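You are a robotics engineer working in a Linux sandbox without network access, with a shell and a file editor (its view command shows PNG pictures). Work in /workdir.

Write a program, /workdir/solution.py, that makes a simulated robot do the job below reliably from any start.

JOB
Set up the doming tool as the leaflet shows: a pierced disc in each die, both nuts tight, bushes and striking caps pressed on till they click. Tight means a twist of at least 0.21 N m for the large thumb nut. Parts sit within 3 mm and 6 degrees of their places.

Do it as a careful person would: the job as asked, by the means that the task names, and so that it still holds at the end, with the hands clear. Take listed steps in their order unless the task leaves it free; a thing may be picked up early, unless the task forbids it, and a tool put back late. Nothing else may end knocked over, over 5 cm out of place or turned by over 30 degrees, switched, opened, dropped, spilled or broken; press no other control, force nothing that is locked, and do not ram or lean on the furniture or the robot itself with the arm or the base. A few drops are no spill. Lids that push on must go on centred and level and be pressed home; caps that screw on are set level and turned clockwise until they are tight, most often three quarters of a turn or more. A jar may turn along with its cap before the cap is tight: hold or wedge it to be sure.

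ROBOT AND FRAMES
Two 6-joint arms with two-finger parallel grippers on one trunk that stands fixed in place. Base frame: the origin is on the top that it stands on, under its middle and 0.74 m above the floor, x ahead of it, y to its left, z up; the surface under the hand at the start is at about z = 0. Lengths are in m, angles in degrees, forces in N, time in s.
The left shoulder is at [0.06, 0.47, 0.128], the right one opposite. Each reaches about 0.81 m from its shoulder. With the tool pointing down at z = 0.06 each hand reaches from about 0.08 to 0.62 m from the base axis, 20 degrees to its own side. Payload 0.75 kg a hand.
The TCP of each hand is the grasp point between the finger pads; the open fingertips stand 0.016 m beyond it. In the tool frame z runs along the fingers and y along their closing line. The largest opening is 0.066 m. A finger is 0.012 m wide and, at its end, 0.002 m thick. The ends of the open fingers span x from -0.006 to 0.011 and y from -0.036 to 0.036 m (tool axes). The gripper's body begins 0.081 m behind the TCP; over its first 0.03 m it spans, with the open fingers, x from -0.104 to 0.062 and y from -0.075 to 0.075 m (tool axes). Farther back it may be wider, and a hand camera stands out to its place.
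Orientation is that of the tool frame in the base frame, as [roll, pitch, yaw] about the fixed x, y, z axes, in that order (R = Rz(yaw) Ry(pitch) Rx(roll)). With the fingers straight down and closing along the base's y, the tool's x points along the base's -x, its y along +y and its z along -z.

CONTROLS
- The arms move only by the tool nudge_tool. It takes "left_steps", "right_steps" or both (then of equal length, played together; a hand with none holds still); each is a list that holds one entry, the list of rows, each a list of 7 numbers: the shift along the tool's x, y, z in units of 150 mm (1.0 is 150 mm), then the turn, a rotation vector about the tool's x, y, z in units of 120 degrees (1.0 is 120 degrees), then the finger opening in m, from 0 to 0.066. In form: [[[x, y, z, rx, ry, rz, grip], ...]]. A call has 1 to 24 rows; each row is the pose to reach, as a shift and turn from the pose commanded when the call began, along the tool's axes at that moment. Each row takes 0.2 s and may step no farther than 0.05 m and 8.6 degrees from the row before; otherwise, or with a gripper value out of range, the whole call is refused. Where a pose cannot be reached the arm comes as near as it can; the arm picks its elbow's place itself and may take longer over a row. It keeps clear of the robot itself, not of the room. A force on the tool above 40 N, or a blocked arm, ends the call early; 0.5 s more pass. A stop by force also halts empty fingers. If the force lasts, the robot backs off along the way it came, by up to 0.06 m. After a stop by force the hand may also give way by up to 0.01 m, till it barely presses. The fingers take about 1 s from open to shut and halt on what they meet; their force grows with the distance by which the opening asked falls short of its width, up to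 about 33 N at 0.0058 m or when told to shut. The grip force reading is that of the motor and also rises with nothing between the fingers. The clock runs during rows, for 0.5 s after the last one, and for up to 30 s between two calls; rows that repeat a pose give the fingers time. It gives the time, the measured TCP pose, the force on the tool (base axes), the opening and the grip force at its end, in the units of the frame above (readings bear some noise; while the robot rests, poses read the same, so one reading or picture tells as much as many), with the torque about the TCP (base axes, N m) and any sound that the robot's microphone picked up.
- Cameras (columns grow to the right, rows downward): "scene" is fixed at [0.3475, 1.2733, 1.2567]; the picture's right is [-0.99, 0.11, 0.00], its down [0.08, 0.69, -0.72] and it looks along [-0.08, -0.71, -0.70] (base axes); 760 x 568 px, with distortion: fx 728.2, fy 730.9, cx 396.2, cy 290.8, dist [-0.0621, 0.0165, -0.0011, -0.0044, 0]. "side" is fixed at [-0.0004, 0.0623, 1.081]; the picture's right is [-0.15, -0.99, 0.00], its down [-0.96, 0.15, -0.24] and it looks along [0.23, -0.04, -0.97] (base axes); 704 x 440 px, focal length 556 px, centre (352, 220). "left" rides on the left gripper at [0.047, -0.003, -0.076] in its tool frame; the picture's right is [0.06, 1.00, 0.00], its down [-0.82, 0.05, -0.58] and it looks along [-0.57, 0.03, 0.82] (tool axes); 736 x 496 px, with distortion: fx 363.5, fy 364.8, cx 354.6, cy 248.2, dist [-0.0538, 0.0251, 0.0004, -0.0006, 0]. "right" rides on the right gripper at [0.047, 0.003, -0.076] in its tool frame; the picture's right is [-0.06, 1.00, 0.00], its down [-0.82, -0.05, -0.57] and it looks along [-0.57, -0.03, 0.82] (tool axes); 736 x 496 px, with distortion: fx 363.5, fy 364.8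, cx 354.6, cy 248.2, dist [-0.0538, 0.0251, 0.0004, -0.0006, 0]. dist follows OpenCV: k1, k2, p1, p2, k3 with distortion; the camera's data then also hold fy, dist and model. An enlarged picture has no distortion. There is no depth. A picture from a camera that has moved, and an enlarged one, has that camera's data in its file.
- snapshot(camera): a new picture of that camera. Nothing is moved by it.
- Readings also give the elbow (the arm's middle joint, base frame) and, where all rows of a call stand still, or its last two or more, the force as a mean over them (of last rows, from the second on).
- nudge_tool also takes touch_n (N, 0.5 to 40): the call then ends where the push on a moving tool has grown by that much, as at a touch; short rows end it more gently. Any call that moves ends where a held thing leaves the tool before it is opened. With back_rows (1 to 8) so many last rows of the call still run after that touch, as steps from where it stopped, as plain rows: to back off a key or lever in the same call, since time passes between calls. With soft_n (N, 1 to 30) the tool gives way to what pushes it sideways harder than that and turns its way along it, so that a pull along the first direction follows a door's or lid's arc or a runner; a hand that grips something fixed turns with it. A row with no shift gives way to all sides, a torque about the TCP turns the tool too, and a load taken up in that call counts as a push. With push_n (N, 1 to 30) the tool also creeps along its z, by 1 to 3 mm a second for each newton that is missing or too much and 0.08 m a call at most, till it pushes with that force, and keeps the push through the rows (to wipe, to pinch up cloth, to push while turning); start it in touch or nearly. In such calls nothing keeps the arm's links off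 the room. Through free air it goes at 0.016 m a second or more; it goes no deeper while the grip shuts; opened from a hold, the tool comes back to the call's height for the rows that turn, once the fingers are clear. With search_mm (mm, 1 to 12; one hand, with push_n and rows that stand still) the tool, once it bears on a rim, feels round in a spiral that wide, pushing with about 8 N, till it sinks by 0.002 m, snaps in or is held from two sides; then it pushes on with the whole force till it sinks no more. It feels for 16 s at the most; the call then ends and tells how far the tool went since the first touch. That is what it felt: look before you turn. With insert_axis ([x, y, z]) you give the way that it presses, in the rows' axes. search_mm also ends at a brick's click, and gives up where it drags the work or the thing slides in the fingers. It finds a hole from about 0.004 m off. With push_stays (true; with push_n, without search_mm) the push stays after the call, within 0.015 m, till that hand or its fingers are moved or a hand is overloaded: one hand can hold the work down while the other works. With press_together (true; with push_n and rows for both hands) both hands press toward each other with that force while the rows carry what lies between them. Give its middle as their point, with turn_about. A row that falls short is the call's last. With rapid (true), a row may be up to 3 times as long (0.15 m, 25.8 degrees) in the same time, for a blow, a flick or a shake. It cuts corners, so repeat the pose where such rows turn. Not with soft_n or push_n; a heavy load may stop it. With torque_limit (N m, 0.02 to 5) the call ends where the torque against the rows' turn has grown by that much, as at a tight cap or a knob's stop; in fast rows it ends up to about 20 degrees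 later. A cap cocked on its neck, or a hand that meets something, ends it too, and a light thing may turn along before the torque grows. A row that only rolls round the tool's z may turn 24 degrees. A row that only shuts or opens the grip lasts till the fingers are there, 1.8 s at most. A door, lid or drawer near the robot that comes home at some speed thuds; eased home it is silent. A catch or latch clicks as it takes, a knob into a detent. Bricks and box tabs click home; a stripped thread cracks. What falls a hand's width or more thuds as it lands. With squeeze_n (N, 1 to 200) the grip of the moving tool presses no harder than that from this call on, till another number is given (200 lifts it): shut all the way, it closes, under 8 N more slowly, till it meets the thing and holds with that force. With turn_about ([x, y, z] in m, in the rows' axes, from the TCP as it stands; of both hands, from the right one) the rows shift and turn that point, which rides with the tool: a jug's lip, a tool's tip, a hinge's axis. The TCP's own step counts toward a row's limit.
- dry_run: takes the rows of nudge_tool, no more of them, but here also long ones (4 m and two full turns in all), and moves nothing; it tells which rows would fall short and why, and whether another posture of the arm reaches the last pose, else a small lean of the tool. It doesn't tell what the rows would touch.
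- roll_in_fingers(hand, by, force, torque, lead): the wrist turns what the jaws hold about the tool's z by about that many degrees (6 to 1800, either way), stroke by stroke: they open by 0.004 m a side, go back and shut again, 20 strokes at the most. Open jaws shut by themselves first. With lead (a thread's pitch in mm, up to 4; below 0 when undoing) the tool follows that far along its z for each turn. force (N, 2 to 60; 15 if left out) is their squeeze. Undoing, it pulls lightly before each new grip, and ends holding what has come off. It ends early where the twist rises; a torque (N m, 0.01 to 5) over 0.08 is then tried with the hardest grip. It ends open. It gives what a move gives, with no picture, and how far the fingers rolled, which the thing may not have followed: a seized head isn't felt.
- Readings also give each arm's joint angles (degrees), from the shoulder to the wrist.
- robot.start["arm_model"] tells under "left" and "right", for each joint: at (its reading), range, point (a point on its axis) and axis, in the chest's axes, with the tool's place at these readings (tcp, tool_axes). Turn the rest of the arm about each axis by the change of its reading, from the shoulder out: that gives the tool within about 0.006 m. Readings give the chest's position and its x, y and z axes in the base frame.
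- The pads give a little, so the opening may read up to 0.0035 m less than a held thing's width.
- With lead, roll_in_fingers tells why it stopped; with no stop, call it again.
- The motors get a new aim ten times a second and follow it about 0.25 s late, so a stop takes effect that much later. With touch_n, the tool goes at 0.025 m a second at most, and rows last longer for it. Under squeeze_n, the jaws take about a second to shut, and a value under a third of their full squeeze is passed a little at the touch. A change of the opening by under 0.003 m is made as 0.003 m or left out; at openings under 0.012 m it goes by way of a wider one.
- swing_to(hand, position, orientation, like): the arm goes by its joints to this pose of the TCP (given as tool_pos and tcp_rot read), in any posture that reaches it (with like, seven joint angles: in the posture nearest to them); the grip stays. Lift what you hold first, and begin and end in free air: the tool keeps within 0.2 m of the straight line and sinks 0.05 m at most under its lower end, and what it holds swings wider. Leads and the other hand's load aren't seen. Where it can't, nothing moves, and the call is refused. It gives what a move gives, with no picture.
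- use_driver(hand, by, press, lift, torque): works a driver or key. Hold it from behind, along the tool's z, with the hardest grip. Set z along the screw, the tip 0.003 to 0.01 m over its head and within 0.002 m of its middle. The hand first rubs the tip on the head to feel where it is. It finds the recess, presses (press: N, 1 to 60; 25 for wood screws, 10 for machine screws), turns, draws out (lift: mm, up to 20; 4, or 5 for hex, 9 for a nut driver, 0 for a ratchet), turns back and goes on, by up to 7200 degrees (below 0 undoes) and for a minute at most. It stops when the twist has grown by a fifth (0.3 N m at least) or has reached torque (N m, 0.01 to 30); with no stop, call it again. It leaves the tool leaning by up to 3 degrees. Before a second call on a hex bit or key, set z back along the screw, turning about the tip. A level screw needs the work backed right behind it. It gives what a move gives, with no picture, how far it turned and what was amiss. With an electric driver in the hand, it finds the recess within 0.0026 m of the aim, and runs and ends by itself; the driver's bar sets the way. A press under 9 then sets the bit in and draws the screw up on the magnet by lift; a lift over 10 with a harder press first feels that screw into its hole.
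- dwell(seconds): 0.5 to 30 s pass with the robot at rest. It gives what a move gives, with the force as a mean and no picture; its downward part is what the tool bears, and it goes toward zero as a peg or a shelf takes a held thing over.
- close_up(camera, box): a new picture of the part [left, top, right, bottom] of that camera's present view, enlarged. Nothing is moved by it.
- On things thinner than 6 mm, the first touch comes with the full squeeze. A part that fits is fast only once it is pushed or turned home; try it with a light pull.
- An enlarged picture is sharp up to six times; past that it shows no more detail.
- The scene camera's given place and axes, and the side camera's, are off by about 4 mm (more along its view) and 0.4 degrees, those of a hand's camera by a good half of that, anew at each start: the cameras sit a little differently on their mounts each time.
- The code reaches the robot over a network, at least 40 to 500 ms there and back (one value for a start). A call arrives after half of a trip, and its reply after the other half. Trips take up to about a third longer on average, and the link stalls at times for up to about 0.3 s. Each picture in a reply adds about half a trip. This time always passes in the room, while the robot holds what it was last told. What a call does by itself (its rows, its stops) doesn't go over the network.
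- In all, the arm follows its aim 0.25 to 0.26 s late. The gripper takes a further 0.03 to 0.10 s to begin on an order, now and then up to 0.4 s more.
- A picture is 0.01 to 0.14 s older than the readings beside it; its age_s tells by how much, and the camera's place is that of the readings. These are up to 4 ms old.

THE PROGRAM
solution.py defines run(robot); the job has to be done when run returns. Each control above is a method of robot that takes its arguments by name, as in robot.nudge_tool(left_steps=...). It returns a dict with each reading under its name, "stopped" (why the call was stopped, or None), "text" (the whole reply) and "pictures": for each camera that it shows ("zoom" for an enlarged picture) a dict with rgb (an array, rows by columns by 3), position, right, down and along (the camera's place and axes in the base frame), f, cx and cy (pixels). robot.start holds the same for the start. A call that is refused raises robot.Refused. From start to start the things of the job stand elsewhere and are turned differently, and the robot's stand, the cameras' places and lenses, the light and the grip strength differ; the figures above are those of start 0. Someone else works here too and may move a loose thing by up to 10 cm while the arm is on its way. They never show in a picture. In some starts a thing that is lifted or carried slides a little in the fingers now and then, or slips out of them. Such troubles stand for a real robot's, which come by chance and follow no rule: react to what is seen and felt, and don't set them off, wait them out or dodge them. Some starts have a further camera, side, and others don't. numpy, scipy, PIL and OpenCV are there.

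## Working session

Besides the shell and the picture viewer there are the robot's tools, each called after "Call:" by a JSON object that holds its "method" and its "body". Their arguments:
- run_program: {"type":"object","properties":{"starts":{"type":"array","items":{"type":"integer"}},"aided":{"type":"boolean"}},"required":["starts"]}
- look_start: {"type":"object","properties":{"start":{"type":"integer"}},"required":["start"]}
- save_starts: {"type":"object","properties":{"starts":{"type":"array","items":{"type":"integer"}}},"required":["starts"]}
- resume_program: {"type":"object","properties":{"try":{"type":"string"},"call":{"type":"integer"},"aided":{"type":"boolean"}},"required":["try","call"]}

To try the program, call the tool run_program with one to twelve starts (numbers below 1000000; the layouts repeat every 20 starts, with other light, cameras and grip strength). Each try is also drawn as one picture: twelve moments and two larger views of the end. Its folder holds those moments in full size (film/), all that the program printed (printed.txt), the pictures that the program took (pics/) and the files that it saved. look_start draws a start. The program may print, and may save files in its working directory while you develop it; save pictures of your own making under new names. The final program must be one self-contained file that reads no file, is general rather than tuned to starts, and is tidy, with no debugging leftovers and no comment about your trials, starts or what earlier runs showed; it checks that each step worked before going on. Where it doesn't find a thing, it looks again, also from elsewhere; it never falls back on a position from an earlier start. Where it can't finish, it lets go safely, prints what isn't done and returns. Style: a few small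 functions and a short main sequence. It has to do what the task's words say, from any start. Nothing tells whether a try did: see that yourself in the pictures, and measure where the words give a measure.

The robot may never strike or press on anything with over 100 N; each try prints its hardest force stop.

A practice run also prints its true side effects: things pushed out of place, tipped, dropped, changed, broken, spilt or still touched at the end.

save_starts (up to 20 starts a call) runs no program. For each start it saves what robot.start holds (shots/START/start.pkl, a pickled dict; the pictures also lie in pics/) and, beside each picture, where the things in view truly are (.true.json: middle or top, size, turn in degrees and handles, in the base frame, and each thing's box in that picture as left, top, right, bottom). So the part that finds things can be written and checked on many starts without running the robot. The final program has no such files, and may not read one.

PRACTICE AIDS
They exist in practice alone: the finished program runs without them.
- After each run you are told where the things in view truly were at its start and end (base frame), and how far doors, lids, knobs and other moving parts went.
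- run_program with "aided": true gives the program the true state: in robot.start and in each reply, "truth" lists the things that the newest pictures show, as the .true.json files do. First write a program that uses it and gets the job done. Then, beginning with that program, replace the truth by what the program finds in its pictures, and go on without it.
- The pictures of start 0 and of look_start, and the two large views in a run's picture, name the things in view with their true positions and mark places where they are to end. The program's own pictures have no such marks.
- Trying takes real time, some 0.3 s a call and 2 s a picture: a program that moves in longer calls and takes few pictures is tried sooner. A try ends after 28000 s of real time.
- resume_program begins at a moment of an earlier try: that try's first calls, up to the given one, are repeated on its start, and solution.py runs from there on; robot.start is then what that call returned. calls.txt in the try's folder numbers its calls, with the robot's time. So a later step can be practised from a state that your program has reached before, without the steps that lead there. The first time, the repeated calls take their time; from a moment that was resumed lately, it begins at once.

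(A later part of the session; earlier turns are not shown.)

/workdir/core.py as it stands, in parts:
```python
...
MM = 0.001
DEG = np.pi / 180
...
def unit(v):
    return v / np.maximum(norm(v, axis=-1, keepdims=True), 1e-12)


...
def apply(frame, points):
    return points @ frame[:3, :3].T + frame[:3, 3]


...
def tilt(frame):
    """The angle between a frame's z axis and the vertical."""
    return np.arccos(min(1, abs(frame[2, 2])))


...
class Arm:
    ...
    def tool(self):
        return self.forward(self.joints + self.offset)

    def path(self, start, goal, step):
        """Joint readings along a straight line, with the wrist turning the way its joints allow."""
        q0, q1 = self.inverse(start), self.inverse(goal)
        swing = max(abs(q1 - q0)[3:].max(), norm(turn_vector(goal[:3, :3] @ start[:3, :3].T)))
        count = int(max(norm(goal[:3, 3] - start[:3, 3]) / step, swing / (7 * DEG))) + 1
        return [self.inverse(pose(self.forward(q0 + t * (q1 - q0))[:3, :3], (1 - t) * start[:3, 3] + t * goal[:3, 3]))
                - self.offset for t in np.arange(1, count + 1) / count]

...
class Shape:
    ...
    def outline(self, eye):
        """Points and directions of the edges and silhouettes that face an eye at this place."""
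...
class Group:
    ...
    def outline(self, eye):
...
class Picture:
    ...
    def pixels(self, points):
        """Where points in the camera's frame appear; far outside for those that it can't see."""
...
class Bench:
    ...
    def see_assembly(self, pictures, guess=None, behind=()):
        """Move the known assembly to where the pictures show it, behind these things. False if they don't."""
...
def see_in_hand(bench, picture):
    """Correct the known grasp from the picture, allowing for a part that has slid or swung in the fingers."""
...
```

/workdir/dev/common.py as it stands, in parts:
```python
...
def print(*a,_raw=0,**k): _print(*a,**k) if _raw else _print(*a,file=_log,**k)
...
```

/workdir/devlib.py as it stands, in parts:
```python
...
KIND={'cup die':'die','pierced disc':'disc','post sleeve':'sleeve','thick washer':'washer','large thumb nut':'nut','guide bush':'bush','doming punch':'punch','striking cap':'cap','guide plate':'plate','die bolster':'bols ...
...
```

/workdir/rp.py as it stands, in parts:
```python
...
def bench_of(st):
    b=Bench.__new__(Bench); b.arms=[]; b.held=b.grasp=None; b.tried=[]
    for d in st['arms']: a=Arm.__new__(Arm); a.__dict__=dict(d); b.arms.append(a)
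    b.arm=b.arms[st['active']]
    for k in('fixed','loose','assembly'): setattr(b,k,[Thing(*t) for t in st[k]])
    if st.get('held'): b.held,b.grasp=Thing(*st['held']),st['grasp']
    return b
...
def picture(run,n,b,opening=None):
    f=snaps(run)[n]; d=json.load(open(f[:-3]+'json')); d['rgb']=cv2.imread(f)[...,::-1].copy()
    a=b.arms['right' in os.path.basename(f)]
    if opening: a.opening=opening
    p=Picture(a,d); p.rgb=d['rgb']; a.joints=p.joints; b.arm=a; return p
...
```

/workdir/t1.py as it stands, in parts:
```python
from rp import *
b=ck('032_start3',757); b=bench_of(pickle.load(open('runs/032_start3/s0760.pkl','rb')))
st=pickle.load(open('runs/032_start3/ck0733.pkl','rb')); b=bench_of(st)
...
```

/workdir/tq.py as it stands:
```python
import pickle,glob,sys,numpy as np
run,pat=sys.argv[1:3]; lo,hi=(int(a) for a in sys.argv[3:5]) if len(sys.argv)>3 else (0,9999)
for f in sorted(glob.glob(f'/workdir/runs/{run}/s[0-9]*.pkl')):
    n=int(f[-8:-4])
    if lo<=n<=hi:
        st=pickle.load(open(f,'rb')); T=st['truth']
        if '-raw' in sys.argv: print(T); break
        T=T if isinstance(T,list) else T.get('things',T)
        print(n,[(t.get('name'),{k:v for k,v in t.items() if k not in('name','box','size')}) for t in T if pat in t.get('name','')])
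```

View /workdir/v/a.png

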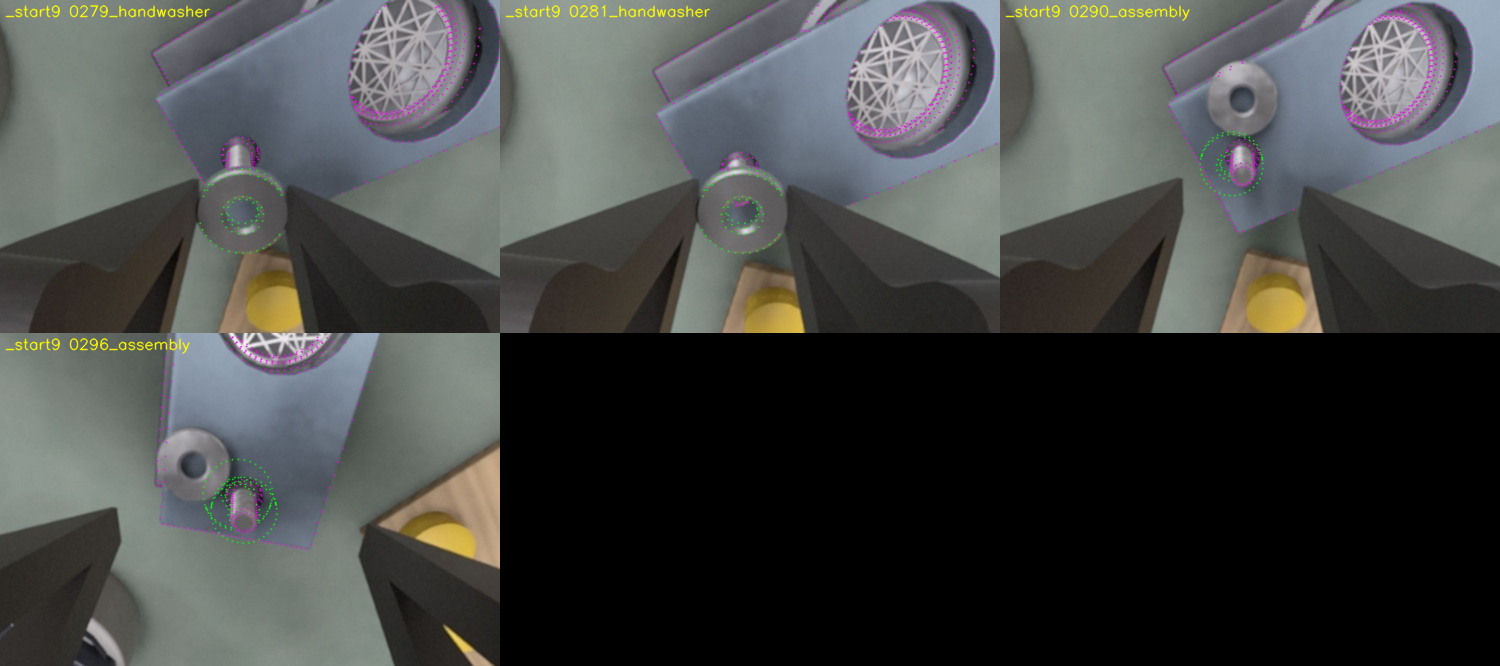

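```bash
cd /workdir && awk '$1>=276 && $1<=289' runs/035_start9/moves.txt | cut -c1-150
```

```text
276 5 [0.2381, 0.4123, 0.0618] [179.9, 1.5, 164.1] [-0.4, -0.6, -5.0] [18.2, -24.2, 0.0, 147.4, -0.2, 55.4, 2.3] 0.0235
277 17 [0.1512, -0.0158, 0.129] [179.7, 1.9, 94.0] [-2.1, 13.2, -1.9] [79.4, 27.3, 0.0, 70.2, -0.1, 80.7, -6.7] 0.0235
278 2 [0.1556, -0.016, 0.1218] [179.5, 1.6, 93.9] [-0.9, -0.2, 3.9] [79.0, 27.9, 0.0, 70.5, -0.3, 80.0, -7.0] 0.0235
280 2 [0.1553, -0.0137, 0.1195] [179.7, -1.2, 94.4] [-1.6, 12.8, -2.0] [79.0, 29.6, 0.0, 68.1, -0.4, 83.5, -6.6] 0.0235
282 3 [0.1551, -0.0135, 0.1121] [179.8, -1.3, 94.5] [0.4, -1.2, 3.2] [79.0, 29.8, 0.0, 69.2, -0.4, 82.3, -6.5] 0.0235
283 3 [0.1541, -0.0122, 0.107] [180.0, -1.7, 94.5] [-0.9, 5.6, 1.2] [79.0, 30.0, 0.0, 69.9, -0.2, 81.8, -6.5] 0.0235
284 3 [0.1542, -0.0129, 0.1051] [-180.0, -1.5, 94.5] [1.4, -1.2, 4.6] [79.0, 30.1, 0.0, 70.1, -0.2, 81.3, -6.5] 0.0235
285 5 [0.1544, -0.0142, 0.0954] [179.8, -1.0, 94.4] [0.0, -0.7, 7.4] [79.1, 30.4, 0.0, 71.4, -0.3, 79.2, -6.5] 0.0224
286 3 [0.1541, -0.0123, 0.0899] [179.7, -1.5, 94.3] [-1.3, 5.4, 1.7] [79.2, 30.6, 0.0, 72.2, -0.5, 78.7, -6.5] 0.0197
287 2 [0.1541, -0.0123, 0.0899] [179.7, -1.5, 94.3] [-0.6, 4.7, 1.7] [79.2, 30.6, 0.0, 72.2, -0.5, 78.7, -6.5] 0.0197
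288 1 [0.154, -0.0123, 0.0899] [179.7, -1.5, 94.3] [0.4, -0.8, 0.3] [79.2, 30.6, 0.0, 72.2, -0.5, 78.7, -6.5] 0.0316
289 5 [0.1544, -0.0145, 0.1347] [179.8, -1.6, 94.4] [2.0, -2.6, -5.0] [79.1, 29.6, 0.0, 65.1, -0.4, 86.8, -6.5] 0.0316
```

```bash
cd /workdir && grep -H SLID runs/03[025]*/log.txt | sed -E 's#runs/0([0-9]+)_start([0-9]+)/log.txt: *([0-9]+) +[0-9]+s#\1_\2 \3#; s/ hand//; s/ SLID//' | sort -k4,4 -s | awk '{printf "%s%s", $0, (NR%2? "  ||  ":"\n")}'
```

```text
30_2 581 r bush [-3.1 -0.5 -0.7][1.4 -12.2 -0.6] 0.76 1.23  ||  30_2 592 r bush [-3.9 -0.3 -2.1][1.4 -17.2 0.6] 0.75 1.33
30_2 610 r bush [1.6 0.4 0.1][-2.1 9.0 -0.9] 1.10 1.36  ||  30_2 676 r bush [-2.9 -0.6 -0.9][0.1 -14.9 0.4] 0.71 1.23
32_13 575 r bush [-1.8 -0.1 0.4][-0.3 -6.4 -0.0] 0.87 1.18  ||  32_13 724 r cap [0.1 -0.8 2.2][-0.1 0.9 0.0] 0.76 1.17
35_6 853 r cap [-0.1 -0.8 1.7][0.6 1.1 0.0] 1.05 1.26  ||  35_4 89 l die [-2.6 0.2 3.0][-0.6 -4.9 0.2] 0.81 1.07
35_11 92 l disc [-0.2 0.6 -5.0][-1.0 -16.6 0.0] 0.67 1.47  ||  35_6 88 l disc [1.4 0.0 -4.6][0.2 -23.4 0.0] 0.56 0.91
35_8 85 l disc [-0.2 0.3 -5.7][-0.2 -19.2 -0.0] 0.56 1.01  ||  35_8 105 l disc [-1.0 -0.1 -5.1][-0.2 -18.9 -0.0] 0.51 0.91
35_9 116 l disc [1.3 -0.5 -3.2][-0.3 2.5 -0.0] 1.32 1.74  ||  30_2 433 r nut [-5.3 -0.8 6.9][0.0 -4.5 -0.0] 0.73 0.95
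32_1 305 l nut [-0.8 0.6 0.0][-0.1 -16.8 -0.1] 0.68 0.97  ||  32_13 335 r nut [-2.9 -0.4 -1.2][-0.1 -4.2 -0.0] 0.76 1.01
32_2 538 r nut [-5.4 -0.7 6.6][-0.1 -5.5 -0.0] 0.65 0.93  ||  32_3 311 r nut [-2.4 -0.0 7.1][0.0 -1.6 -0.0] 0.72 0.91
32_3 492 l nut [-0.5 -0.6 0.1][-0.3 2.9 -0.0] 0.90 1.14  ||  35_10 311 r nut [-3.8 -0.0 6.9][-0.0 -3.9 0.0] 0.66 0.89
35_10 452 r nut [-3.5 -0.1 -0.7][0.4 -16.2 0.2] 0.64 0.89  ||  35_11 295 l nut [-1.3 0.7 -1.3][-0.0 -16.1 -0.0] 0.78 0.96
35_11 411 l nut [-2.8 0.4 -0.5][0.4 -17.0 0.1] 0.70 0.99  ||  35_4 444 l nut [-0.2 0.5 -2.2][-0.0 -6.5 0.2] 0.58 0.78
35_6 544 l nut [-2.3 -0.1 2.6][-0.4 -2.0 -0.0] 0.75 1.04  ||  35_6 565 r nut [-4.1 -0.1 5.3][-0.3 -6.9 -0.0] 0.71 0.98
35_7 247 l nut [-2.1 0.1 0.0][-0.1 -15.8 -0.0] 0.68 0.97  ||  30_5 561 r punch [-0.7 0.9 2.0][-0.3 1.2 -0.0] 0.64 0.88
32_1 654 r punch [8.7 -0.0 -2.6][0.3 7.7 -0.0] 0.54 0.78  ||  32_1 656 r punch [-4.8 0.4 1.8][0.1 -4.5 -0.0] 0.74 1.15
32_1 665 r punch [-4.0 1.4 1.5][-1.3 -3.0 0.1] 1.09 1.35  ||  32_1 687 r punch [0.2 -1.0 3.8][1.3 -0.5 -0.1] 0.79 1.00
35_11 650 r punch [4.8 -0.3 -6.6][0.1 9.2 -0.2] 0.87 1.41  ||  35_4 633 r punch [-0.2 1.6 2.0][-1.2 1.0 0.0] 1.00 1.20
35_7 630 l punch [1.2 0.1 -3.1][-0.2 4.3 0.3] 1.07 1.39  ||  30_5 158 l sleeve [-0.3 0.1 2.6][-0.0 1.1 0.0] 0.95 1.15
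32_1 196 r sleeve [-0.1 0.0 -4.1][0.1 0.9 0.1] 0.97 1.33  ||  32_13 212 r sleeve [-1.5 -0.5 2.7][-0.4 -1.0 -0.0] 0.84 1.17
32_3 174 l sleeve [-1.1 -0.1 -3.4][-0.8 -5.4 -0.6] 0.78 1.24  ||  35_3 215 l sleeve [-1.4 0.6 -2.3][-0.5 -5.0 -0.3] 0.92 1.25
35_3 292 l sleeve [-2.0 -0.0 -1.4][-0.2 -6.1 -0.2] 0.90 1.30  ||  35_3 317 l sleeve [-1.2 -1.1 -1.2][0.3 -2.9 0.4] 0.98 1.23
35_3 354 r sleeve [-1.3 -0.1 2.1][0.0 -0.8 0.0] 1.02 1.25  ||  35_6 290 r sleeve [-0.5 -0.0 3.1][-0.4 0.1 0.0] 0.90 1.15
30_0 253 l washer [0.9 0.1 -0.4][-0.0 5.5 0.0] 0.90 1.09  ||  30_2 266 r washer [-0.2 -1.0 -0.8][-0.4 1.2 0.2] 0.81 1.13
32_13 265 r washer [1.6 -0.2 -2.2][-0.1 -11.2 -0.2] 0.78 1.04  ||  32_3 262 r washer [-2.1 0.1 1.5][0.1 1.8 -0.0] 0.73 0.94
35_11 247 l washer [-2.3 0.4 2.7][0.0 0.9 -0.0] 0.76 0.96  ||  35_4 291 l washer [0.2 0.6 1.2][0.1 4.2 0.0] 0.67 1.05
35_8 216 l washer [-0.2 0.1 -0.3][-0.2 6.6 0.0] 0.64 0.79  ||  35_9 279 l washer [-3.2 -0.1 6.4][-0.1 -2.6 -0.0] 0.62 0.97
```

```bash
cd /workdir && awk '($1>=76 && $1<=235) || /^disc/' runs/035_start6/log.txt | grep -v assembly | cut -c1-330 | sed -E 's/(found ).*(dis\[[^ ]*)( dis\[[^ ]*)?.*/\1\2\3/'; python3 tq.py 035_start6 disc 96 130 | cut -c1-260 | head -5;  awk '($1>=76 && $1<=135) || /^disc/' runs/035_start11/log.txt | grep -v assembly | cut -c1-330 | sed -E 's/(found ).*(dis\[[^ ]*)( dis\[[^ ]*)?.*/\1\2\3/'; python3 tq.py 035_start11 disc 96 110 | cut -c1-260
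```

```text
  77  152s l die seat [-0.8 1.1 0.9][0.5 0.4 0.0] 1.07
  77  152s l  leg disc [348.4 179.8 19.6] lean 22 tool 12 pitch 10 cost 0.4 
  81  161s l disc check [-0.8 -1.0 0.3][0.7 0.2 0.8] 0.76
  84  168s l disc grip open 40.3 [-7.7 0.3 11.4]
  88  177s l disc hand [1.4 0.0 -4.6][0.2 -23.4 0.0] 0.56 0.91 SLID
  92  187s l disc hand [-0.5 0.1 -0.1][-0.1 0.5 -0.0] 2.00 1.55 
  96  196s l  lowered  [-0.4 -0.4 1.0]3 [-0.3 -0.6 0.9]4 40.3
 100  200s l disc seat [0.0 -0.5 -0.3][-0.2 -0.2 0.0] 2.45
 100  200s r  leg disc [473.9 -286.0 16.1] lean 45 tool 5 pitch 50 cost 5.4 
 107  224s r disc check [-2.5 4.3 4.2][0.1 -0.2 -0.0] 0.43
disc: it isn't where it should be
 124  259s r  found dis[474,-290,16]T44:1.16
 124  259s r  leg disc [473.8 -290.1 16.2] lean 44 tool 6 pitch 50 cost 7.1 
 128  274s r disc check [-1.1 -0.8 3.1][-0.5 -0.4 0.7] 0.43
disc: it isn't where it should be
 145  310s r  found dis[478,-205,14]T44:1.08
 145  310s r  leg disc [478.1 -204.6 13.7] lean 44 tool 6 pitch 50 cost 9.2 
 149  329s r disc check [1.6 -5.4 -3.9][-0.2 -4.9 0.2] 0.46
disc: it isn't where it should be
 166  364s r  found dis[476,-123,18]T44:1.15
 166  364s r  leg disc [475.9 -122.8 17.9] lean 44 tool 6 pitch 50 cost 5.3 
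 170  380s r disc check [5.5 0.2 -4.2][-0.4 0.0 0.5] 0.47
disc: it isn't where it should be
 187  415s r  found dis[478,-274,18]T57:1.16
disc: no part was found that the fingers can take
 206  455s l  found dis[346,255,24]1.18
 206  455s l  leg disc [346.4 254.5 23.8] lean 1 tool 19 pitch 20 cost 1.3 
 210  467s l disc check [0.6 -1.4 -0.1][-0.9 1.0 0.0] 2.27
 213  474s l disc grip open 40.3 [-0.8 0.2 13.7]
 217  481s l disc hand [-1.1 -0.4 0.0][0.2 0.3 -0.1] 1.70 1.18 
 219  485s l disc hand [0.1 -0.3 -0.1][0.1 -0.0 -0.0] 2.40 2.23 
 224  493s l  lowered  [-0.3 0.1 2.1]-0 [-0.5 1.1 -0.6]3 40.3
 228  497s l disc seat [-0.2 -0.4 -0.2][-0.0 0.1 -0.0] 1.83
 228  497s l  leg sleeve [218.1 173.7 31.1] lean 1 tool 10 pitch 10 cost 0.2 
 231  508s l sleeve check [0.9 -0.6 -1.0][0.2 -0.4 0.2] 1.27
 234  513s l sleeve grip open 22.8 [1.1 -1.0 33.4]
100 [('pierced disc', {'centre': [0.35, 0.255, 0.024], 'yaw': -90.0, 'tilt': 0, 'foot_top_z': [0.023, 0.024]}), ('pierced disc', {'centre': [0.261, -0.088, 0.046], 'yaw': -117.0, 'tilt': 0, 'foot_top_z': [0.046, 0.047]})]
107 [('pierced disc', {'centre': [0.35, 0.255, 0.024], 'yaw': -90.0, 'tilt': 0, 'foot_top_z': [0.023, 0.024]}), ('pierced disc', {'centre': [0.261, -0.088, 0.046], 'yaw': -117.0, 'tilt': 0, 'foot_top_z': [0.046, 0.047]})]
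114 [('pierced disc', {'centre': [0.35, 0.255, 0.024], 'yaw': -90.0, 'tilt': 0, 'foot_top_z': [0.023, 0.024]}), ('pierced disc', {'centre': [0.261, -0.088, 0.046], 'yaw': -117.0, 'tilt': 0, 'foot_top_z': [0.046, 0.047]})]
116 [('pierced disc', {'centre': [0.35, 0.255, 0.024], 'yaw': -90.0, 'tilt': 0, 'foot_top_z': [0.023, 0.024]}), ('pierced disc', {'centre': [0.261, -0.088, 0.046], 'yaw': -117.0, 'tilt': 0, 'foot_top_z': [0.046, 0.047]})]
118 [('pierced disc', {'centre': [0.35, 0.255, 0.024], 'yaw': -90.0, 'tilt': 0, 'foot_top_z': [0.023, 0.024]}), ('pierced disc', {'centre': [0.261, -0.088, 0.046], 'yaw': -117.0, 'tilt': 0, 'foot_top_z': [0.046, 0.047]})]
  78  178s l  lowered  [-0.5 -1.2 7.2]-3 [0.3 -0.4 3.4]-1 [0.1 0.5 -0.9]-0 55.3
  82  183s l die seat [0.2 0.6 0.7][-0.0 0.5 0.0] 1.10
  82  183s l  leg disc [349.0 182.2 19.2] lean 22 tool 12 pitch 10 cost 0.3 
  85  190s l disc check [-0.5 -2.1 0.1][-3.5 4.7 0.8] 0.77
  88  198s l disc grip open 40.4 [-4.4 -4.1 11.9]
  92  206s l disc hand [-0.2 0.6 -5.0][-1.0 -16.6 0.0] 0.67 1.47 SLID
  95  216s l disc hand [0.5 -0.1 -0.4][-0.0 0.4 0.0] 1.92 1.86 
  98  223s l  lowered  [0.5 0.4 0.5]6 40.6
 102  229s l disc seat [0.3 0.5 -0.2][-0.4 1.1 -0.0] 2.57
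 102  229s l  leg disc [349.4 255.4 18.2] lean 22 tool 2 pitch 20 cost 0.6 
 106  243s l disc check [-1.2 -0.8 -0.3][0.0 0.7 -0.1] 0.72
disc: it isn't where it should be
 123  281s l  found dis[348,256,25]1.18
 123  281s l  leg disc [347.7 256.3 25.1] lean 0 tool 20 pitch 20 cost 0.9 
 127  293s l disc check [-0.1 -1.4 -1.3][0.4 0.4 -0.0] 1.87
 130  301s l disc grip open 40.1 [-1.3 0.5 13.4]
 134  309s l disc hand [-1.0 0.6 -0.1][0.2 -0.2 -0.1] 1.92 0.99 
102 [('pierced disc', {'centre': [0.35, 0.255, 0.024], 'yaw': -90.0, 'tilt': 0, 'foot_top_z': [0.023, 0.024]}), ('pierced disc', {'centre': [0.277, -0.053, 0.046], 'yaw': 94.0, 'tilt': 0, 'foot_top_z': [0.046, 0.047]})]
106 [('pierced disc', {'centre': [0.35, 0.255, 0.024], 'yaw': -90.0, 'tilt': 0, 'foot_top_z': [0.023, 0.024]}), ('pierced disc', {'centre': [0.277, -0.053, 0.046], 'yaw': 94.0, 'tilt': 0, 'foot_top_z': [0.046, 0.047]})]
```

```bash
cd /workdir && cat > seg.sh <<'E'
#!/bin/bash
# seg.sh RUN a b [w]
awk -v a=$2 -v b=$3 '{if($1+0>0)n=$1+0} n>=a && n<=b' /workdir/runs/$1/log.txt | grep -v -E "checkpoint" | sed -E 's/ +[0-9]+s / /; s/bolster assembly/asm/; s/(found ).*MISSING/\1MISSING/' | cut -c1-${4:-200}
E
chmod +x seg.sh; ./seg.sh 035_start3 205 365 | grep -v asm; echo; ./seg.sh 035_start10 300 330;  ./seg.sh 035_start10 430 470
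```

```text
 212 l  lowered  [-0.3 0.1 73.0]0 [0.6 -1.4 70.7]4 [0.7 -1.7 69.1]5 [0.3 -1.4 56.8]3 [0.1 -2.0 52.3]12 [-0.3 -2.4 51.9]14 22.7
 215 l sleeve hand [-1.4 0.6 -2.3][-0.5 -5.0 -0.3] 0.92 1.25 SLID
 217 l sleeve hand [0.0 -0.8 -0.2][0.0 0.1 0.0] 1.23 1.22 
 232 l  lowered  [1.0 -0.9 71.9]0 [0.5 -0.3 69.4]3 [-0.3 -0.5 59.0]4 [1.6 -1.0 47.2]4 [1.2 -0.9 37.6]3 [1.0 -0.7 27.9]4 [0.8 -1.0 18.2]4 [0.9 -1.0 8.2]4 [0.8 -1.2 4.7]4 [0.8 -1.4 4.6]4 [0.7 -1.6 4.6]6
 235 l sleeve hand [-0.2 0.5 0.1][0.0 -0.7 0.0] 1.26 1.26 
 237 l sleeve hand [-0.1 -0.5 0.1][0.1 0.1 0.1] 1.25 1.26 
 249 l  lowered  [0.6 -0.2 73.4]3 [0.6 0.9 68.6]3 [-0.2 0.3 55.4]4 [-1.5 -0.6 52.1]10 [-1.3 -0.4 41.6]6 [-1.4 -0.3 36.9]10 [-1.5 -0.3 33.9]10 [-1.3 -0.3 27.9]8 [-0.9 0.1 14.9]5 [-1.3 0.2 4.1]5 [-1.4 -
 252 l sleeve hand [-0.1 0.2 -0.5][0.0 -0.7 0.0] 1.27 1.26 
 254 l sleeve hand [0.1 0.2 0.1][0.0 -0.0 0.0] 1.25 1.25 
 269 l  lowered  [-0.3 -0.4 72.9]0 [-0.7 -0.5 70.9]5 [0.1 0.1 63.5]3 [-0.3 -1.0 53.3]5 [-1.0 -0.9 41.8]4 [-1.6 -1.1 29.6]3 [-1.5 -1.0 17.8]4 [-1.4 -1.3 7.1]4 [-1.4 -1.9 4.2]5 [-1.3 -2.0 4.3]7 [-1.4 -2
 272 l sleeve hand [0.1 -0.1 -0.1][-0.1 -0.4 -0.1] 1.22 1.22 
 274 l sleeve hand [-0.4 0.4 -0.2][-0.1 -0.1 -0.1] 1.23 1.24 
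 289 l  lowered  [-0.4 1.3 72.2]-1 [0.4 -0.1 72.3]2 [1.1 -0.5 71.3]5 [1.1 -0.4 71.2]4 [1.0 -0.4 69.8]6 [0.7 -0.5 69.5]4 [0.6 -0.6 67.5]6 [0.5 -0.8 58.3]5 [0.1 -1.2 54.3]8 [-0.1 -1.5 54.0]10 [-0.1 -1.5
 292 l sleeve hand [-2.0 -0.0 -1.4][-0.2 -6.1 -0.2] 0.90 1.30 SLID
 294 l sleeve hand [0.3 0.0 0.2][-0.0 0.0 -0.0] 1.28 1.28 
 312 l  lowered  [-0.4 -0.1 76.3]4 [0.6 -0.6 68.9]3 [1.2 -0.3 53.1]3 [-1.1 -2.5 51.5]10 [-1.6 -1.7 42.0]7 [-1.5 -1.3 35.5]8 [-1.3 -1.7 32.6]12 [-1.3 -1.4 29.7]12 [-1.5 -1.4 27.5]12 [-1.3 -1.5 23.3]10 
sleeve: it doesn't go in
 317 l sleeve hand [-1.2 -1.1 -1.2][0.3 -2.9 0.4] 0.98 1.23 SLID
 319 l sleeve hand [0.6 0.2 -0.6][-0.1 0.1 -0.1] 1.23 1.22 
 322 l  lowered  [0.1 -0.2 2.8]3 [0.5 -0.9 2.1]6 [1.1 -2.8 2.1]9 22.0
 326 l sleeve check [1.2 -2.6 2.1][-1.4 -0.5 0.0] 1.27
 342 r  found pla[305,-502,25]0.85 bus[284,-421,20]1.44 bus[257,-288,17]T21:1.37 cap[172,-343,15]T26:1.39 cap[219,-418,17]1.29 nut[189,134,17]1.28 nut[193,178,16]1.23 pun[392,-416,46]1.47 pun[392,-331
 342 r  leg sleeve [241.0 -22.1 22.9] lean 0 tool 0 pitch 0 cost 0.0 
 346 r sleeve check [-1.3 -1.0 0.2][0.5 -0.7 0.2] 1.29
 350 r sleeve grip open 22.7 [0.5 3.3 33.4]
 354 r sleeve hand [-1.3 -0.1 2.1][0.0 -0.8 0.0] 1.02 1.25 SLID
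 356 r sleeve hand [0.0 0.1 0.2][-0.0 -0.2 -0.0] 1.27 1.27 
 365 r  lowered  [0.4 0.4 75.2]3 [0.4 -0.8 70.4]4 [0.3 -1.0 66.3]4 [0.3 -0.4 51.6]3 [0.0 -0.9 37.2]5 [-0.4 -0.9 23.0]4 [-0.5 -0.9 8.9]4 [-0.5 -0.8 0.8]12 [-0.5 -0.7 0.8]12 22.7

 302 r nut check [-1.3 0.4 0.2][1.3 1.4 -0.1] 1.07
 307 r nut grip open 29.0 [-2.0 3.5 17.3]
 311 r nut hand [-3.8 -0.0 6.9][-0.0 -3.9 0.0] 0.66 0.89 SLID
 311 r asm [0.3 0.4 -0.3][-0.0 -0.0 -0.0] 0.61
 314 r nut hand [0.2 0.0 0.1][-0.0 -0.4 0.0] 0.92 0.90 
 314 r asm [-0.0 -0.4 -0.3][-0.0 -0.0 -0.1] 0.59
 318 r  lowered  [0.4 0.2 13.5]4 [-0.8 -0.0 9.3]3 [-0.5 -0.4 4.8]4 [-0.3 -0.0 4.7]9 29.0
 321 r nut hand [-0.6 0.1 -0.1][0.0 -0.3 -0.0] 0.91 0.93 
 321 r asm [-0.1 0.6 -0.3][-0.0 0.0 -0.0] 0.62
 323 r nut hand [-0.1 0.0 0.1][-0.0 -0.3 0.0] 0.89 0.86 
 323 r asm [0.2 -0.0 -0.3][-0.0 0.0 -0.1] 0.59
 330 r  lowered  [-0.2 0.0 11.9]2 [0.7 0.0 8.8]3 [1.0 0.4 5.2]3 [1.7 3.1 3.8]7 [1.6 3.6 1.9]4 [1.7 3.1 0.9]4 29.0
 432 l nut hand [-0.0 0.2 0.3][0.0 -0.4 0.0] 0.73 0.87 
 434 l nut hand [-0.2 0.2 0.2][-0.0 0.9 -0.0] 0.91 0.98 
 436 l  lowered  [0.2 0.6 3.1]2 [0.3 0.2 -0.9]5 28.8
 440 l nut check [-0.1 0.6 0.7][-0.4 -0.2 -0.1] 1.15
 440 r  leg nut [159.9 20.6 8.2] lean 0 tool 0 pitch 0 cost 0.0 
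 445 r nut check [-0.5 0.3 -0.3][1.7 -0.2 -0.0] 1.09
 448 r nut grip open 29.0 [0.5 1.7 16.9]
 452 r nut hand [-3.5 -0.1 -0.7][0.4 -16.2 0.2] 0.64 0.89 SLID
 452 r asm [0.3 -0.3 0.1][0.0 0.0 0.0] 0.66
 455 r nut hand [-0.2 0.1 0.1][-0.0 -0.4 -0.0] 0.94 0.96 
 455 r asm [0.1 0.1 -0.1][0.0 0.0 -0.0] 0.72
 460 r  lowered  [0.6 -0.3 13.1]3 [0.6 -0.2 8.2]3 [0.4 -0.3 3.7]3 [0.3 -0.4 2.7]12 29.0
 464 r asm [-0.1 -1.2 -0.0][-0.0 0.0 -0.0] 0.68
 464 r nut seat [-0.3 0.1 0.4][-0.1 -0.3 -0.1] 1.16
 467 r nut check [-3.2 0.6 -1.9][-0.2 0.1 -0.0] 1.07
```

```bash
cd /workdir && cat > inhand.py <<'E'
from rp import *
import core,sys
core.note=lambda *a,**k:None
NAME={v:k for k,v in KIND.items()}
def cases(pat,kinds):
    for d in sorted(glob.glob(f'runs/{pat}')):
        run=os.path.basename(d)
        for l in open(d+'/log.txt'):
            w=l.split()
            if len(w)>4 and w[4]=='hand' and w[3] in kinds: yield run,int(w[0]),w[3],l
def load(run,n):
    st=pickle.load(open(f'runs/{run}/s{n:04d}.pkl','rb')); b=bench_of(st); p=picture(run,n,b); return st,b,p
def true_err(st,b,p):
    T=st['truth']; held=b.held
    c=[np.array(t['centre']) for t in T if t['name']==NAME[held.kind]]
    bol=[t for t in T if t['name']=='die bolster']
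    if not c or not bol: return None
    c=min(c,key=lambda c:norm(c-held.middle))
    if norm(c-held.middle)>0.02: return None
    # offset of my world near here: from seated neighbours, else bolster
    offs=[]
    for t in b.assembly:
        if t.kind in('die','sleeve','bush') :
            tc=[np.array(x['centre']) for x in T if x['name']==NAME[t.kind]]
            if tc:
                tc=min(tc,key=lambda c:norm(c-t.middle))
                if norm(tc-t.middle)<0.015: offs.append((norm((t.middle-held.middle)[:2]),t.middle-tc))
    off=min(offs,key=lambda o:o[0]) if offs else (1,0)
    if off[0]>0.02: off=(0,b.assembly[0].middle-np.array(bol[0]['centre']))
    return (held.middle-c-off[1])
if __name__=='__main__':
  kinds=sys.argv[2].split(','); E={}
  for run,n,kind,l in cases(sys.argv[1],kinds):
    st,b,p=load(run,n)
    g0=b.grasp
    try: see_in_hand(b,p)
    except Setback: continue
    if norm((b.held.middle-b.assembly[0].middle)[:2])>0.115: continue
    b.see_assembly([p]); e=true_err(st,b,p)
    if e is None: continue
    R=b.arm.tool[:3,:3]; h=unit(np.cross(R[:,1],Z)); h*=np.sign(h@R[:,0]); e=np.array([e@h,e@R[:,1],e[2]])/MM
    E.setdefault(kind,[]).append(e)
    if norm(e[:2])>1.8 or abs(e[2])>2.5: print(run[1:3]+run[9:],n,b.arm.side[0],kind,'err',e.round(1),'tool %.0f'%(tilt(b.arm.tool)/DEG),'foot',(inv(b.grasp)[:3,3]/MM).round(1),'moved',((inv(b.grasp)-inv(g0))[:3,3]/MM).round(1))
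  for k,e in E.items(): e=np.array(e); print(k,len(e),'median',np.median(e,0).round(2),'mad',(1.48*np.median(abs(e-np.median(e,0)),0)).round(2))
E
(python3 inhand.py '03[25]*' nut,cap,die,disc > /tmp/a.txt 2>&1 & python3 inhand.py '03[25]*' washer,sleeve,punch,bush > /tmp/b.txt 2>&1; wait); cat /tmp/a.txt /tmp/b.txt | cut -c1-150 | tail -120
```

```text
323 314 r nut err [-5.6  0.5 -5.7] tool 18 foot [ 2. -0. 26.] moved [-2.4 -0.  -0.3]
323 321 r nut err [-5.4  0.6 -5.8] tool 17 foot [ 1.9 -0.2 26. ] moved [-0.7  0.  -0.1]
323 323 r nut err [-5.6  0.4 -5.6] tool 17 foot [ 2.  -0.1 25.8] moved [-0.7  0.  -0.1]
323 332 r nut err [-5.7 -0.  -5.1] tool 17 foot [ 2.   0.  25.8] moved [-0.7 -0.  -0. ]
323 334 r nut err [-5.1  0.3 -5. ] tool 17 foot [ 2.1  0.  25.7] moved [-0.6 -0.1 -0. ]
323 343 r nut err [-5.2  0.3 -4.6] tool 18 foot [ 2.1  0.  25.7] moved [-0.8 -0.  -0.1]
323 345 r nut err [-6.1  0.3 -5.5] tool 16 foot [ 2.3  0.  25.5] moved [-0.4 -0.  -0.1]
323 352 r nut err [-5.9  0.6 -4.6] tool 17 foot [ 2.2 -0.  25.5] moved [-0.5 -0.1 -0. ]
323 354 r nut err [-4.6  0.2 -5.1] tool 17 foot [ 2.3 -0.1 25.4] moved [-0.7  0.1 -0.1]
323 361 r nut err [-5.6  0.4 -4.9] tool 17 foot [ 2.3  0.  25.4] moved [-0.7  0.   0. ]
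323 363 r nut err [-5.3  0.1 -4.9] tool 17 foot [ 2.3  0.  25.4] moved [-0.7 -0.  -0. ]
323 371 r nut err [-5.4  0.2 -4.5] tool 17 foot [ 2.3 -0.2 25.3] moved [-1.   0.1 -0.1]
323 373 r nut err [-3.9 -0.4 -4.2] tool 17 foot [ 2.4 -0.1 25.3] moved [-0.5  0.1 -0. ]
3510 134 l disc err [-3.   0.5 -0.4] tool 30 foot [ 3.  -0.1 14.3] moved [-1.8 -0.1  0.3]
3510 136 l disc err [-1.9 -0.3 -0.4] tool 29 foot [ 3.4 -0.2 13.3] moved [ 0.1 -0.6 -0.3]
3510 314 r nut err [-4.2  0.1 -5.2] tool 6 foot [ 3.3 -0.1 23.3] moved [ 1.  -0.  -0.1]
3510 321 r nut err [-3.8  0.3 -5. ] tool 5 foot [ 3.2 -0.  23.5] moved [ 0.6  0.  -0. ]
3510 323 r nut err [-4.2 -0.1 -4.7] tool 5 foot [ 3.1  0.1 23.6] moved [1.1 0.  0.1]
3511 92 l disc err [-2.3  0.4 -0.4] tool 10 foot [ 4.  -0.   9.1] moved [-0.3 -0.  -4.9]
3511 411 l nut err [-1.6  0.  -2.8] tool 0 foot [ 0.9  0.2 22.6] moved [-3.4  0.2  2.8]
353 66 l die err [-1.1  1.5 -0.5] tool 20 foot [ 9.9 -0.1 25.6] moved [-1.3 -0.2  0.3]
354 318 r nut err [-1.8 -0.5 -2.1] tool 0 foot [ 3.2  0.  20.1] moved [-1.  -0.4  1.8]
354 444 l nut err [ 1.7  1.8 -2. ] tool 31 foot [-1.3  0.  18.7] moved [ 0.1  0.  -0.1]
356 565 r nut err [-1.6  0.2 -3.7] tool 0 foot [-0.4 -0.  24.9] moved [-4.3 -0.   4.7]
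356 568 r nut err [-1.1  0.5 -4.2] tool 7 foot [-0.6 -0.  25.4] moved [-0.4  0.1 -0.1]
357 105 l disc err [-2.  -0.5 -1.2] tool 10 foot [ 0.9  0.  12.6] moved [-2.5  0.  -0.5]
358 85 l disc err [-1.6 -0.8 -1.4] tool 10 foot [5.  0.3 8.4] moved [ 0.4  0.3 -5.8]
359 114 l disc err [-1.1 -0.  -6. ] tool 10 foot [ 4.2  1.1 13.4] moved [ 0.5  1.1 -0. ]
359 116 l disc err [-1.8 -0.2 -5.3] tool 5 foot [ 4.1  1.1 12.9] moved [-0.4  0.6 -0.2]
die 49 median [-0.15  0.15 -0.19] mad [0.58 0.7  0.49]
disc 53 median [-0.85 -0.19 -0.23] mad [0.8  0.42 0.78]
nut 66 median [-0.89 -0.02 -0.84] mad [1.45 0.51 1.83]
cap 20 median [-0.34 -0.17 -1.31] mad [0.88 0.63 0.41]
321 196 r sleeve err [-0.5  2.4  1.5] tool 50 foot [-14.8  -0.   22.6] moved [ 1.2 -0.  -2.8]
321 198 r sleeve err [-0.9  2.5  1.3] tool 49 foot [-14.7  -0.   22.4] moved [ 1.4 -0.   1.1]
321 619 r bush err [ 0.5 -2.   1.2] tool 0 foot [ 3.5  0.1 27.7] moved [-0.3  0.1  0.4]
321 654 r punch err [-0.1 -1.6  3.9] tool 1 foot [ 5.8  1.2 54.1] moved [ 0.2  1.2 -0. ]
321 656 r punch err [-0.2 -2.3  4.1] tool 9 foot [ 5.9  1.1 54. ] moved [-8.4  1.1  2.5]
321 658 r punch err [ 0.9 -2.4  3.9] tool 4 foot [ 9.2  0.  53.7] moved [-0.4 -0.3  0.3]
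321 665 r punch err [-0.6 -1.7  2.9] tool 4 foot [ 6.   1.2 55.5] moved [-3.9  0.5  2.5]
321 667 r punch err [-0.8 -2.   3.3] tool 2 foot [ 6.   1.1 54.7] moved [ 0.1 -1.   0.1]
321 676 r punch err [-1.  -2.1  2.8] tool 2 foot [ 5.9  1.1 54.9] moved [-0.2 -0.7  0.1]
321 678 r punch err [-0.7 -2.4  2.3] tool 3 foot [ 6.   1.1 55.4] moved [ 0.2 -0.9  0.2]
321 687 r punch err [ 1.8 -1.3  4.5] tool 2 foot [ 8.9  2.2 55.9] moved [ 3.2 -0.1  0.8]
321 689 r punch err [-1.1 -1.8  1.4] tool 1 foot [ 6.   0.3 59.2] moved [ 0.1 -1.   0.3]
3213 157 r sleeve err [ 0.5 -1.8 -0.6] tool 0 foot [ 2.3 -0.1 33.4] moved [-1.8 -0.1 -0.2]
3213 652 r punch err [-1.  -0.6  3.7] tool 0 foot [ 2.9  0.1 55.8] moved [-1.2  0.1  0.3]
3213 654 r punch err [-0.4 -0.6  3.2] tool 0 foot [ 3.3  0.  56.1] moved [-0.8  0.5  0.2]
322 377 l washer err [-1.1 -1.7 -0.6] tool 10 foot [ 3.   0.1 14. ] moved [-1.3  0.1 -0.1]
323 128 r sleeve err [-0.7  2.3 -0.3] tool 1 foot [ 2.5 -0.2 34. ] moved [-0.7 -0.2  1. ]
323 130 r sleeve err [-1.4  1.7 -0.5] tool 1 foot [ 2.4 -0.3 34.3] moved [-0.5 -0.2  0.4]
323 161 l sleeve err [-0.  -1.3  3.1] tool 41 foot [-13.9  -0.1  28.5] moved [-0.7 -0.1 -0. ]
323 163 l sleeve err [-0.8 -1.6  3.2] tool 39 foot [-13.7  -0.   28.3] moved [ 1.1  0.2 -0.3]
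323 174 l sleeve err [-1.1 -1.   5. ] tool 38 foot [-14.8   0.3  25.1] moved [-0.5  0.4 -3.1]
323 176 l sleeve err [-1.2 -1.6  4.2] tool 44 foot [-14.7   0.3  25. ] moved [0.7 0.5 0.2]
323 190 l sleeve err [-0.5 -1.5  4.5] tool 44 foot [-14.4   0.2  25.4] moved [1.  0.2 0.5]
323 192 l sleeve err [-1.  -1.7  4.9] tool 43 foot [-14.3   0.2  25.3] moved [0.9 0.2 0.1]
323 207 l sleeve err [-0.6 -1.9  4.5] tool 43 foot [-13.7   0.3  25.8] moved [1.2 0.3 0.6]
323 209 l sleeve err [-0.3 -1.8  2.6] tool 43 foot [-14.9   0.3  27.2] moved [0.4 0.3 0.7]
3510 186 r sleeve err [-0.3 -1.8  0.3] tool 30 foot [16.9 -0.2 29.9] moved [-0.1 -0.2 -0.7]
3510 632 r punch err [-0.  -0.3  2.8] tool 1 foot [ 5.2  0.2 56.5] moved [1.2 0.1 0.3]
3510 651 r punch err [-0.3 -0.3  2.7] tool 0 foot [ 3.7 -0.6 55.3] moved [-0.5 -0.6 -0.3]
3511 186 r sleeve err [-1.2  1.5  1.7] tool 48 foot [-16.3   0.1  24.7] moved [2.3 0.3 0.2]
3511 188 r sleeve err [-1.4  1.5  2.3] tool 47 foot [-15.4   0.2  23.9] moved [ 3.   0.2 -0.2]
3511 249 l washer err [-1.9 -0.6 -2.2] tool 1 foot [ 1.3  0.2 16.2] moved [ 0.3 -0.2 -0.1]
3511 609 r punch err [ 0.7 -0.4  3.2] tool 0 foot [ 4.4 -1.  55.7] moved [ 0.2 -1.   0.3]
3511 611 r punch err [ 1.3 -1.1  2.7] tool 1 foot [ 4.6 -1.2 55.5] moved [ 0.6 -0.7 -0. ]
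3511 637 r punch err [ 2.4 -0.8  3.5] tool 50 foot [43.5 -1.2 38.3] moved [ 4.  -1.2 -0.2]
3511 639 r punch err [ 1.8 -0.3  4.3] tool 49 foot [43.5 -0.9 38.3] moved [ 0.7 -1.  -0.2]
3511 650 r punch err [-1.9 -0.6  3.7] tool 49 foot [47.7 -0.4 32.2] moved [ 4.8 -0.4 -6.1]
353 157 l sleeve err [-0.8 -2.2  3.1] tool 40 foot [-14.   -0.2  28.5] moved [-0.3 -0.2  0.4]
353 159 l sleeve err [-0.8 -1.8  4.4] tool 39 foot [-13.6  -0.   28.2] moved [ 0.8  0.4 -0.1]
353 172 l sleeve err [-0.4 -1.8  3.6] tool 38 foot [-13.5   0.2  27.9] moved [ 1.   0.4 -0.2]
353 174 l sleeve err [-0.4 -2.   4.1] tool 39 foot [-13.7   0.2  27.8] moved [ 0.5  0.4 -0. ]
353 187 l sleeve err [-1.  -1.7  4. ] tool 38 foot [-13.5   0.2  28.1] moved [0.6 0.2 0.3]
353 189 l sleeve err [-0.5 -0.9  4.3] tool 38 foot [-13.4   0.3  28. ] moved [0.7 0.4 0.2]
353 201 l sleeve err [-0.7 -1.4  3.6] tool 38 foot [-13.2   0.2  28.2] moved [0.9 0.4 0.4]
353 203 l sleeve err [-0.4 -1.5  4.3] tool 38 foot [-13.2   0.2  28.1] moved [0.7 0.2 0.2]
353 215 l sleeve err [-1.4 -1.6  4.2] tool 38 foot [-14.7   0.4  26. ] moved [-0.6  0.5 -2. ]
353 217 l sleeve err [-1.4 -1.7  4.6] tool 42 foot [-14.6   0.4  26. ] moved [ 0.8 -0.1  0.2]
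353 235 l sleeve err [-0.9 -1.3  4.1] tool 42 foot [-14.9   0.4  25.7] moved [0.6 0.6 0.1]
353 237 l sleeve err [-0.7 -1.9  4.5] tool 43 foot [-14.8   0.4  25.8] moved [0.8 0.1 0.2]
353 252 l sleeve err [-0.9 -2.2  4.1] tool 43 foot [-15.1   0.3  25.5] moved [ 0.6  0.6 -0.3]
353 254 l sleeve err [-1.  -1.3  4.6] tool 44 foot [-15.1   0.3  25.4] moved [0.7 0.4 0.1]
353 272 l sleeve err [-1.1 -1.3  4.2] tool 44 foot [-15.2   0.4  25.3] moved [ 0.5  0.3 -0.1]
353 274 l sleeve err [-0.9 -1.4  4.4] tool 44 foot [-15.3   0.4  25.3] moved [0.3 0.4 0. ]
353 292 l sleeve err [-0.9 -1.6  4.1] tool 44 foot [-17.3   0.5  24. ] moved [-1.3  0.2 -1.1]
353 294 l sleeve err [-1.1 -1.4  3.6] tool 50 foot [-17.2   0.6  24. ] moved [0.7 0.2 0.3]
353 319 l sleeve err [-1.3 -1.3  1.1] tool 53 foot [-18.5   0.   22.3] moved [ 0.4  0.8 -0.3]
353 406 r washer err [-2.  -0.  -2.3] tool 10 foot [-1.6 -0.1 13. ] moved [-5.8 -0.1 -0.3]
353 408 r washer err [-2.4 -0.2 -2.5] tool 9 foot [-1.5 -0.1 12.8] moved [-1.1  0.1 -0.2]
353 752 r punch err [-1.8  0.5  1.7] tool 1 foot [ 2.5 -0.4 54.2] moved [-0.3 -0.3 -0.4]
354 291 l washer err [ 1.6  1.  -2.8] tool 20 foot [ 2.6  0.1 15.8] moved [-0.6  0.1  2.5]
354 633 r punch err [ 0.2 -0.5  3.3] tool 0 foot [ 4.9  0.7 55.8] moved [0.8 0.7 0.4]
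354 718 l punch err [-0.7 -0.8  2.7] tool 51 foot [41.6  0.7 38.1] moved [0.1 0.7 0.1]
354 720 l punch err [ 0.8 -0.5  2.8] tool 51 foot [41.6  0.7 38.2] moved [-0.5 -0.1  0.3]
356 751 r punch err [ 0.5 -0.6  3.2] tool 1 foot [ 3.9  0.  53.6] moved [-0.6  0.  -0. ]
356 753 r punch err [-0.1 -0.5  2.9] tool 1 foot [ 4.  -0.1 53.9] moved [-1.1  0.7  0. ]
356 799 r punch err [-0.2  0.5  3.2] tool 1 foot [ 2.8  0.3 55. ] moved [-0.6  0.3 -0.2]
357 154 r sleeve err [-0.3 -0.2  2.7] tool 41 foot [-16.4   0.2  24. ] moved [-0.2  0.3 -0.8]
357 561 r punch err [0.2 0.2 2.7] tool 1 foot [ 4.1  0.4 54. ] moved [ 0.5 -0.1 -0.2]
357 618 l punch err [ 0.2 -0.3  2.8] tool 51 foot [41.4 -0.4 37.4] moved [ 0.1 -0.4 -0.7]
357 620 l punch err [-0.4  0.1  2.6] tool 51 foot [41.9 -0.5 36.9] moved [-0.  -0.2 -0.2]
357 628 l punch err [-0.2  0.3  2.5] tool 51 foot [43.6 -0.  34.5] moved [ 0.5  0.4 -2.9]
357 630 l punch err [-0.1 -0.   2.6] tool 51 foot [43.7  0.  34.4] moved [ 0.7  0.2 -3.1]
357 632 l punch err [-0.  -0.2  2.6] tool 56 foot [43.6  0.1 34.5] moved [-0.6  0.2  0.1]
358 604 r punch err [-1.1 -0.3  2.8] tool 0 foot [ 3.2 -0.1 53.1] moved [ 0.7 -0.1 -0.1]
358 606 r punch err [-0.7  0.2  2.9] tool 0 foot [ 3.5 -0.  53.3] moved [ 0.8 -0.1 -0. ]
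358 648 l punch err [1.4 0.5 3.9] tool 50 foot [40.9 -0.1 39.6] moved [ 0.8 -0.1  0. ]
358 650 l punch err [-0.2  0.4  3.1] tool 50 foot [41.2 -0.2 39.3] moved [ 0.3 -0.3 -0.4]
359 135 l sleeve err [2.2 0.8 0.7] tool 0 foot [ 3.2 -0.1 35.6] moved [-0.5 -0.1  0.6]
359 137 l sleeve err [1.8 1.9 1.3] tool 0 foot [ 2.9 -0.  36. ] moved [-0.3  0.1  0.6]
359 184 l sleeve err [-0.  -1.3  4.4] tool 10 foot [-2.7 -0.  34.7] moved [-1.4 -0.   0.3]
359 186 l sleeve err [ 0.5 -1.3  3.4] tool 10 foot [-2.7  0.1 35.3] moved [-0.1  0.2  0.6]
359 279 l washer err [ 1.4 -0.6  3.2] tool 0 foot [ 3.2 -0.1 12.3] moved [-0.2 -0.1  0.2]
359 281 l washer err [-2.4 -0.5 -3.2] tool 3 foot [-0.5  0.2 18.6] moved [-0.7  0.3  0. ]
sleeve 79 median [-0.27 -0.41  1.24] mad [0.87 1.52 1.97]
washer 48 median [-0.28 -0.27 -0.15] mad [0.91 0.41 1.31]
bush 22 median [ 0.46 -0.11  0.88] mad [0.63 0.81 0.42]
punch 61 median [-0.16 -0.32  2.57] mad [0.7  0.8  0.88]
```

```bash
cd /workdir && cat > t2.py <<'E'
from inhand import *
def tile(run,n,fit=True,half=75,k=3.3):
    st,b,p=load(run,n)
    if fit: see_in_hand(b,p)
    h=b.held; c=p.pixels(apply(inv(p.camera),h.middle)); x0,y0=(c-half).astype(int)
    im=(255*(p.rgb/255.)**.7).astype(np.uint8); M=np.float32([[k,0,-k*x0+k/2-.5],[0,k,-k*y0+k/2-.5]]); o=cv2.warpAffine(im,M,(int(2*half*k),)*2,flags=cv2.INTER_CUBIC)
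    P,_=p.outline(h.shape,h.frame)
    for u,v in p.pixels(apply(inv(p.camera)@h.frame,P))@M[:,:2].T+M[:,2]: cv2.circle(o,(int(u*16),int(v*16)),20,(255,0,0),-1,cv2.LINE_AA,4)
    cv2.putText(o,f'{run[1:3]}{run[9:]} {n}',(5,16),0,.5,(255,255,0),1); return o
if __name__=='__main__':
    T=[tile(*a) for a in [('032_start3',321),('035_start10',321),('035_start10',455),('035_start9',281),('035_start9',259),('035_start3',408)]]
    cv2.imwrite('v/a.png',np.vstack([np.hstack(T[:3]),np.hstack(T[3:])])[...,::-1])
E
python3 t2.py
```

```text
(no output)
```

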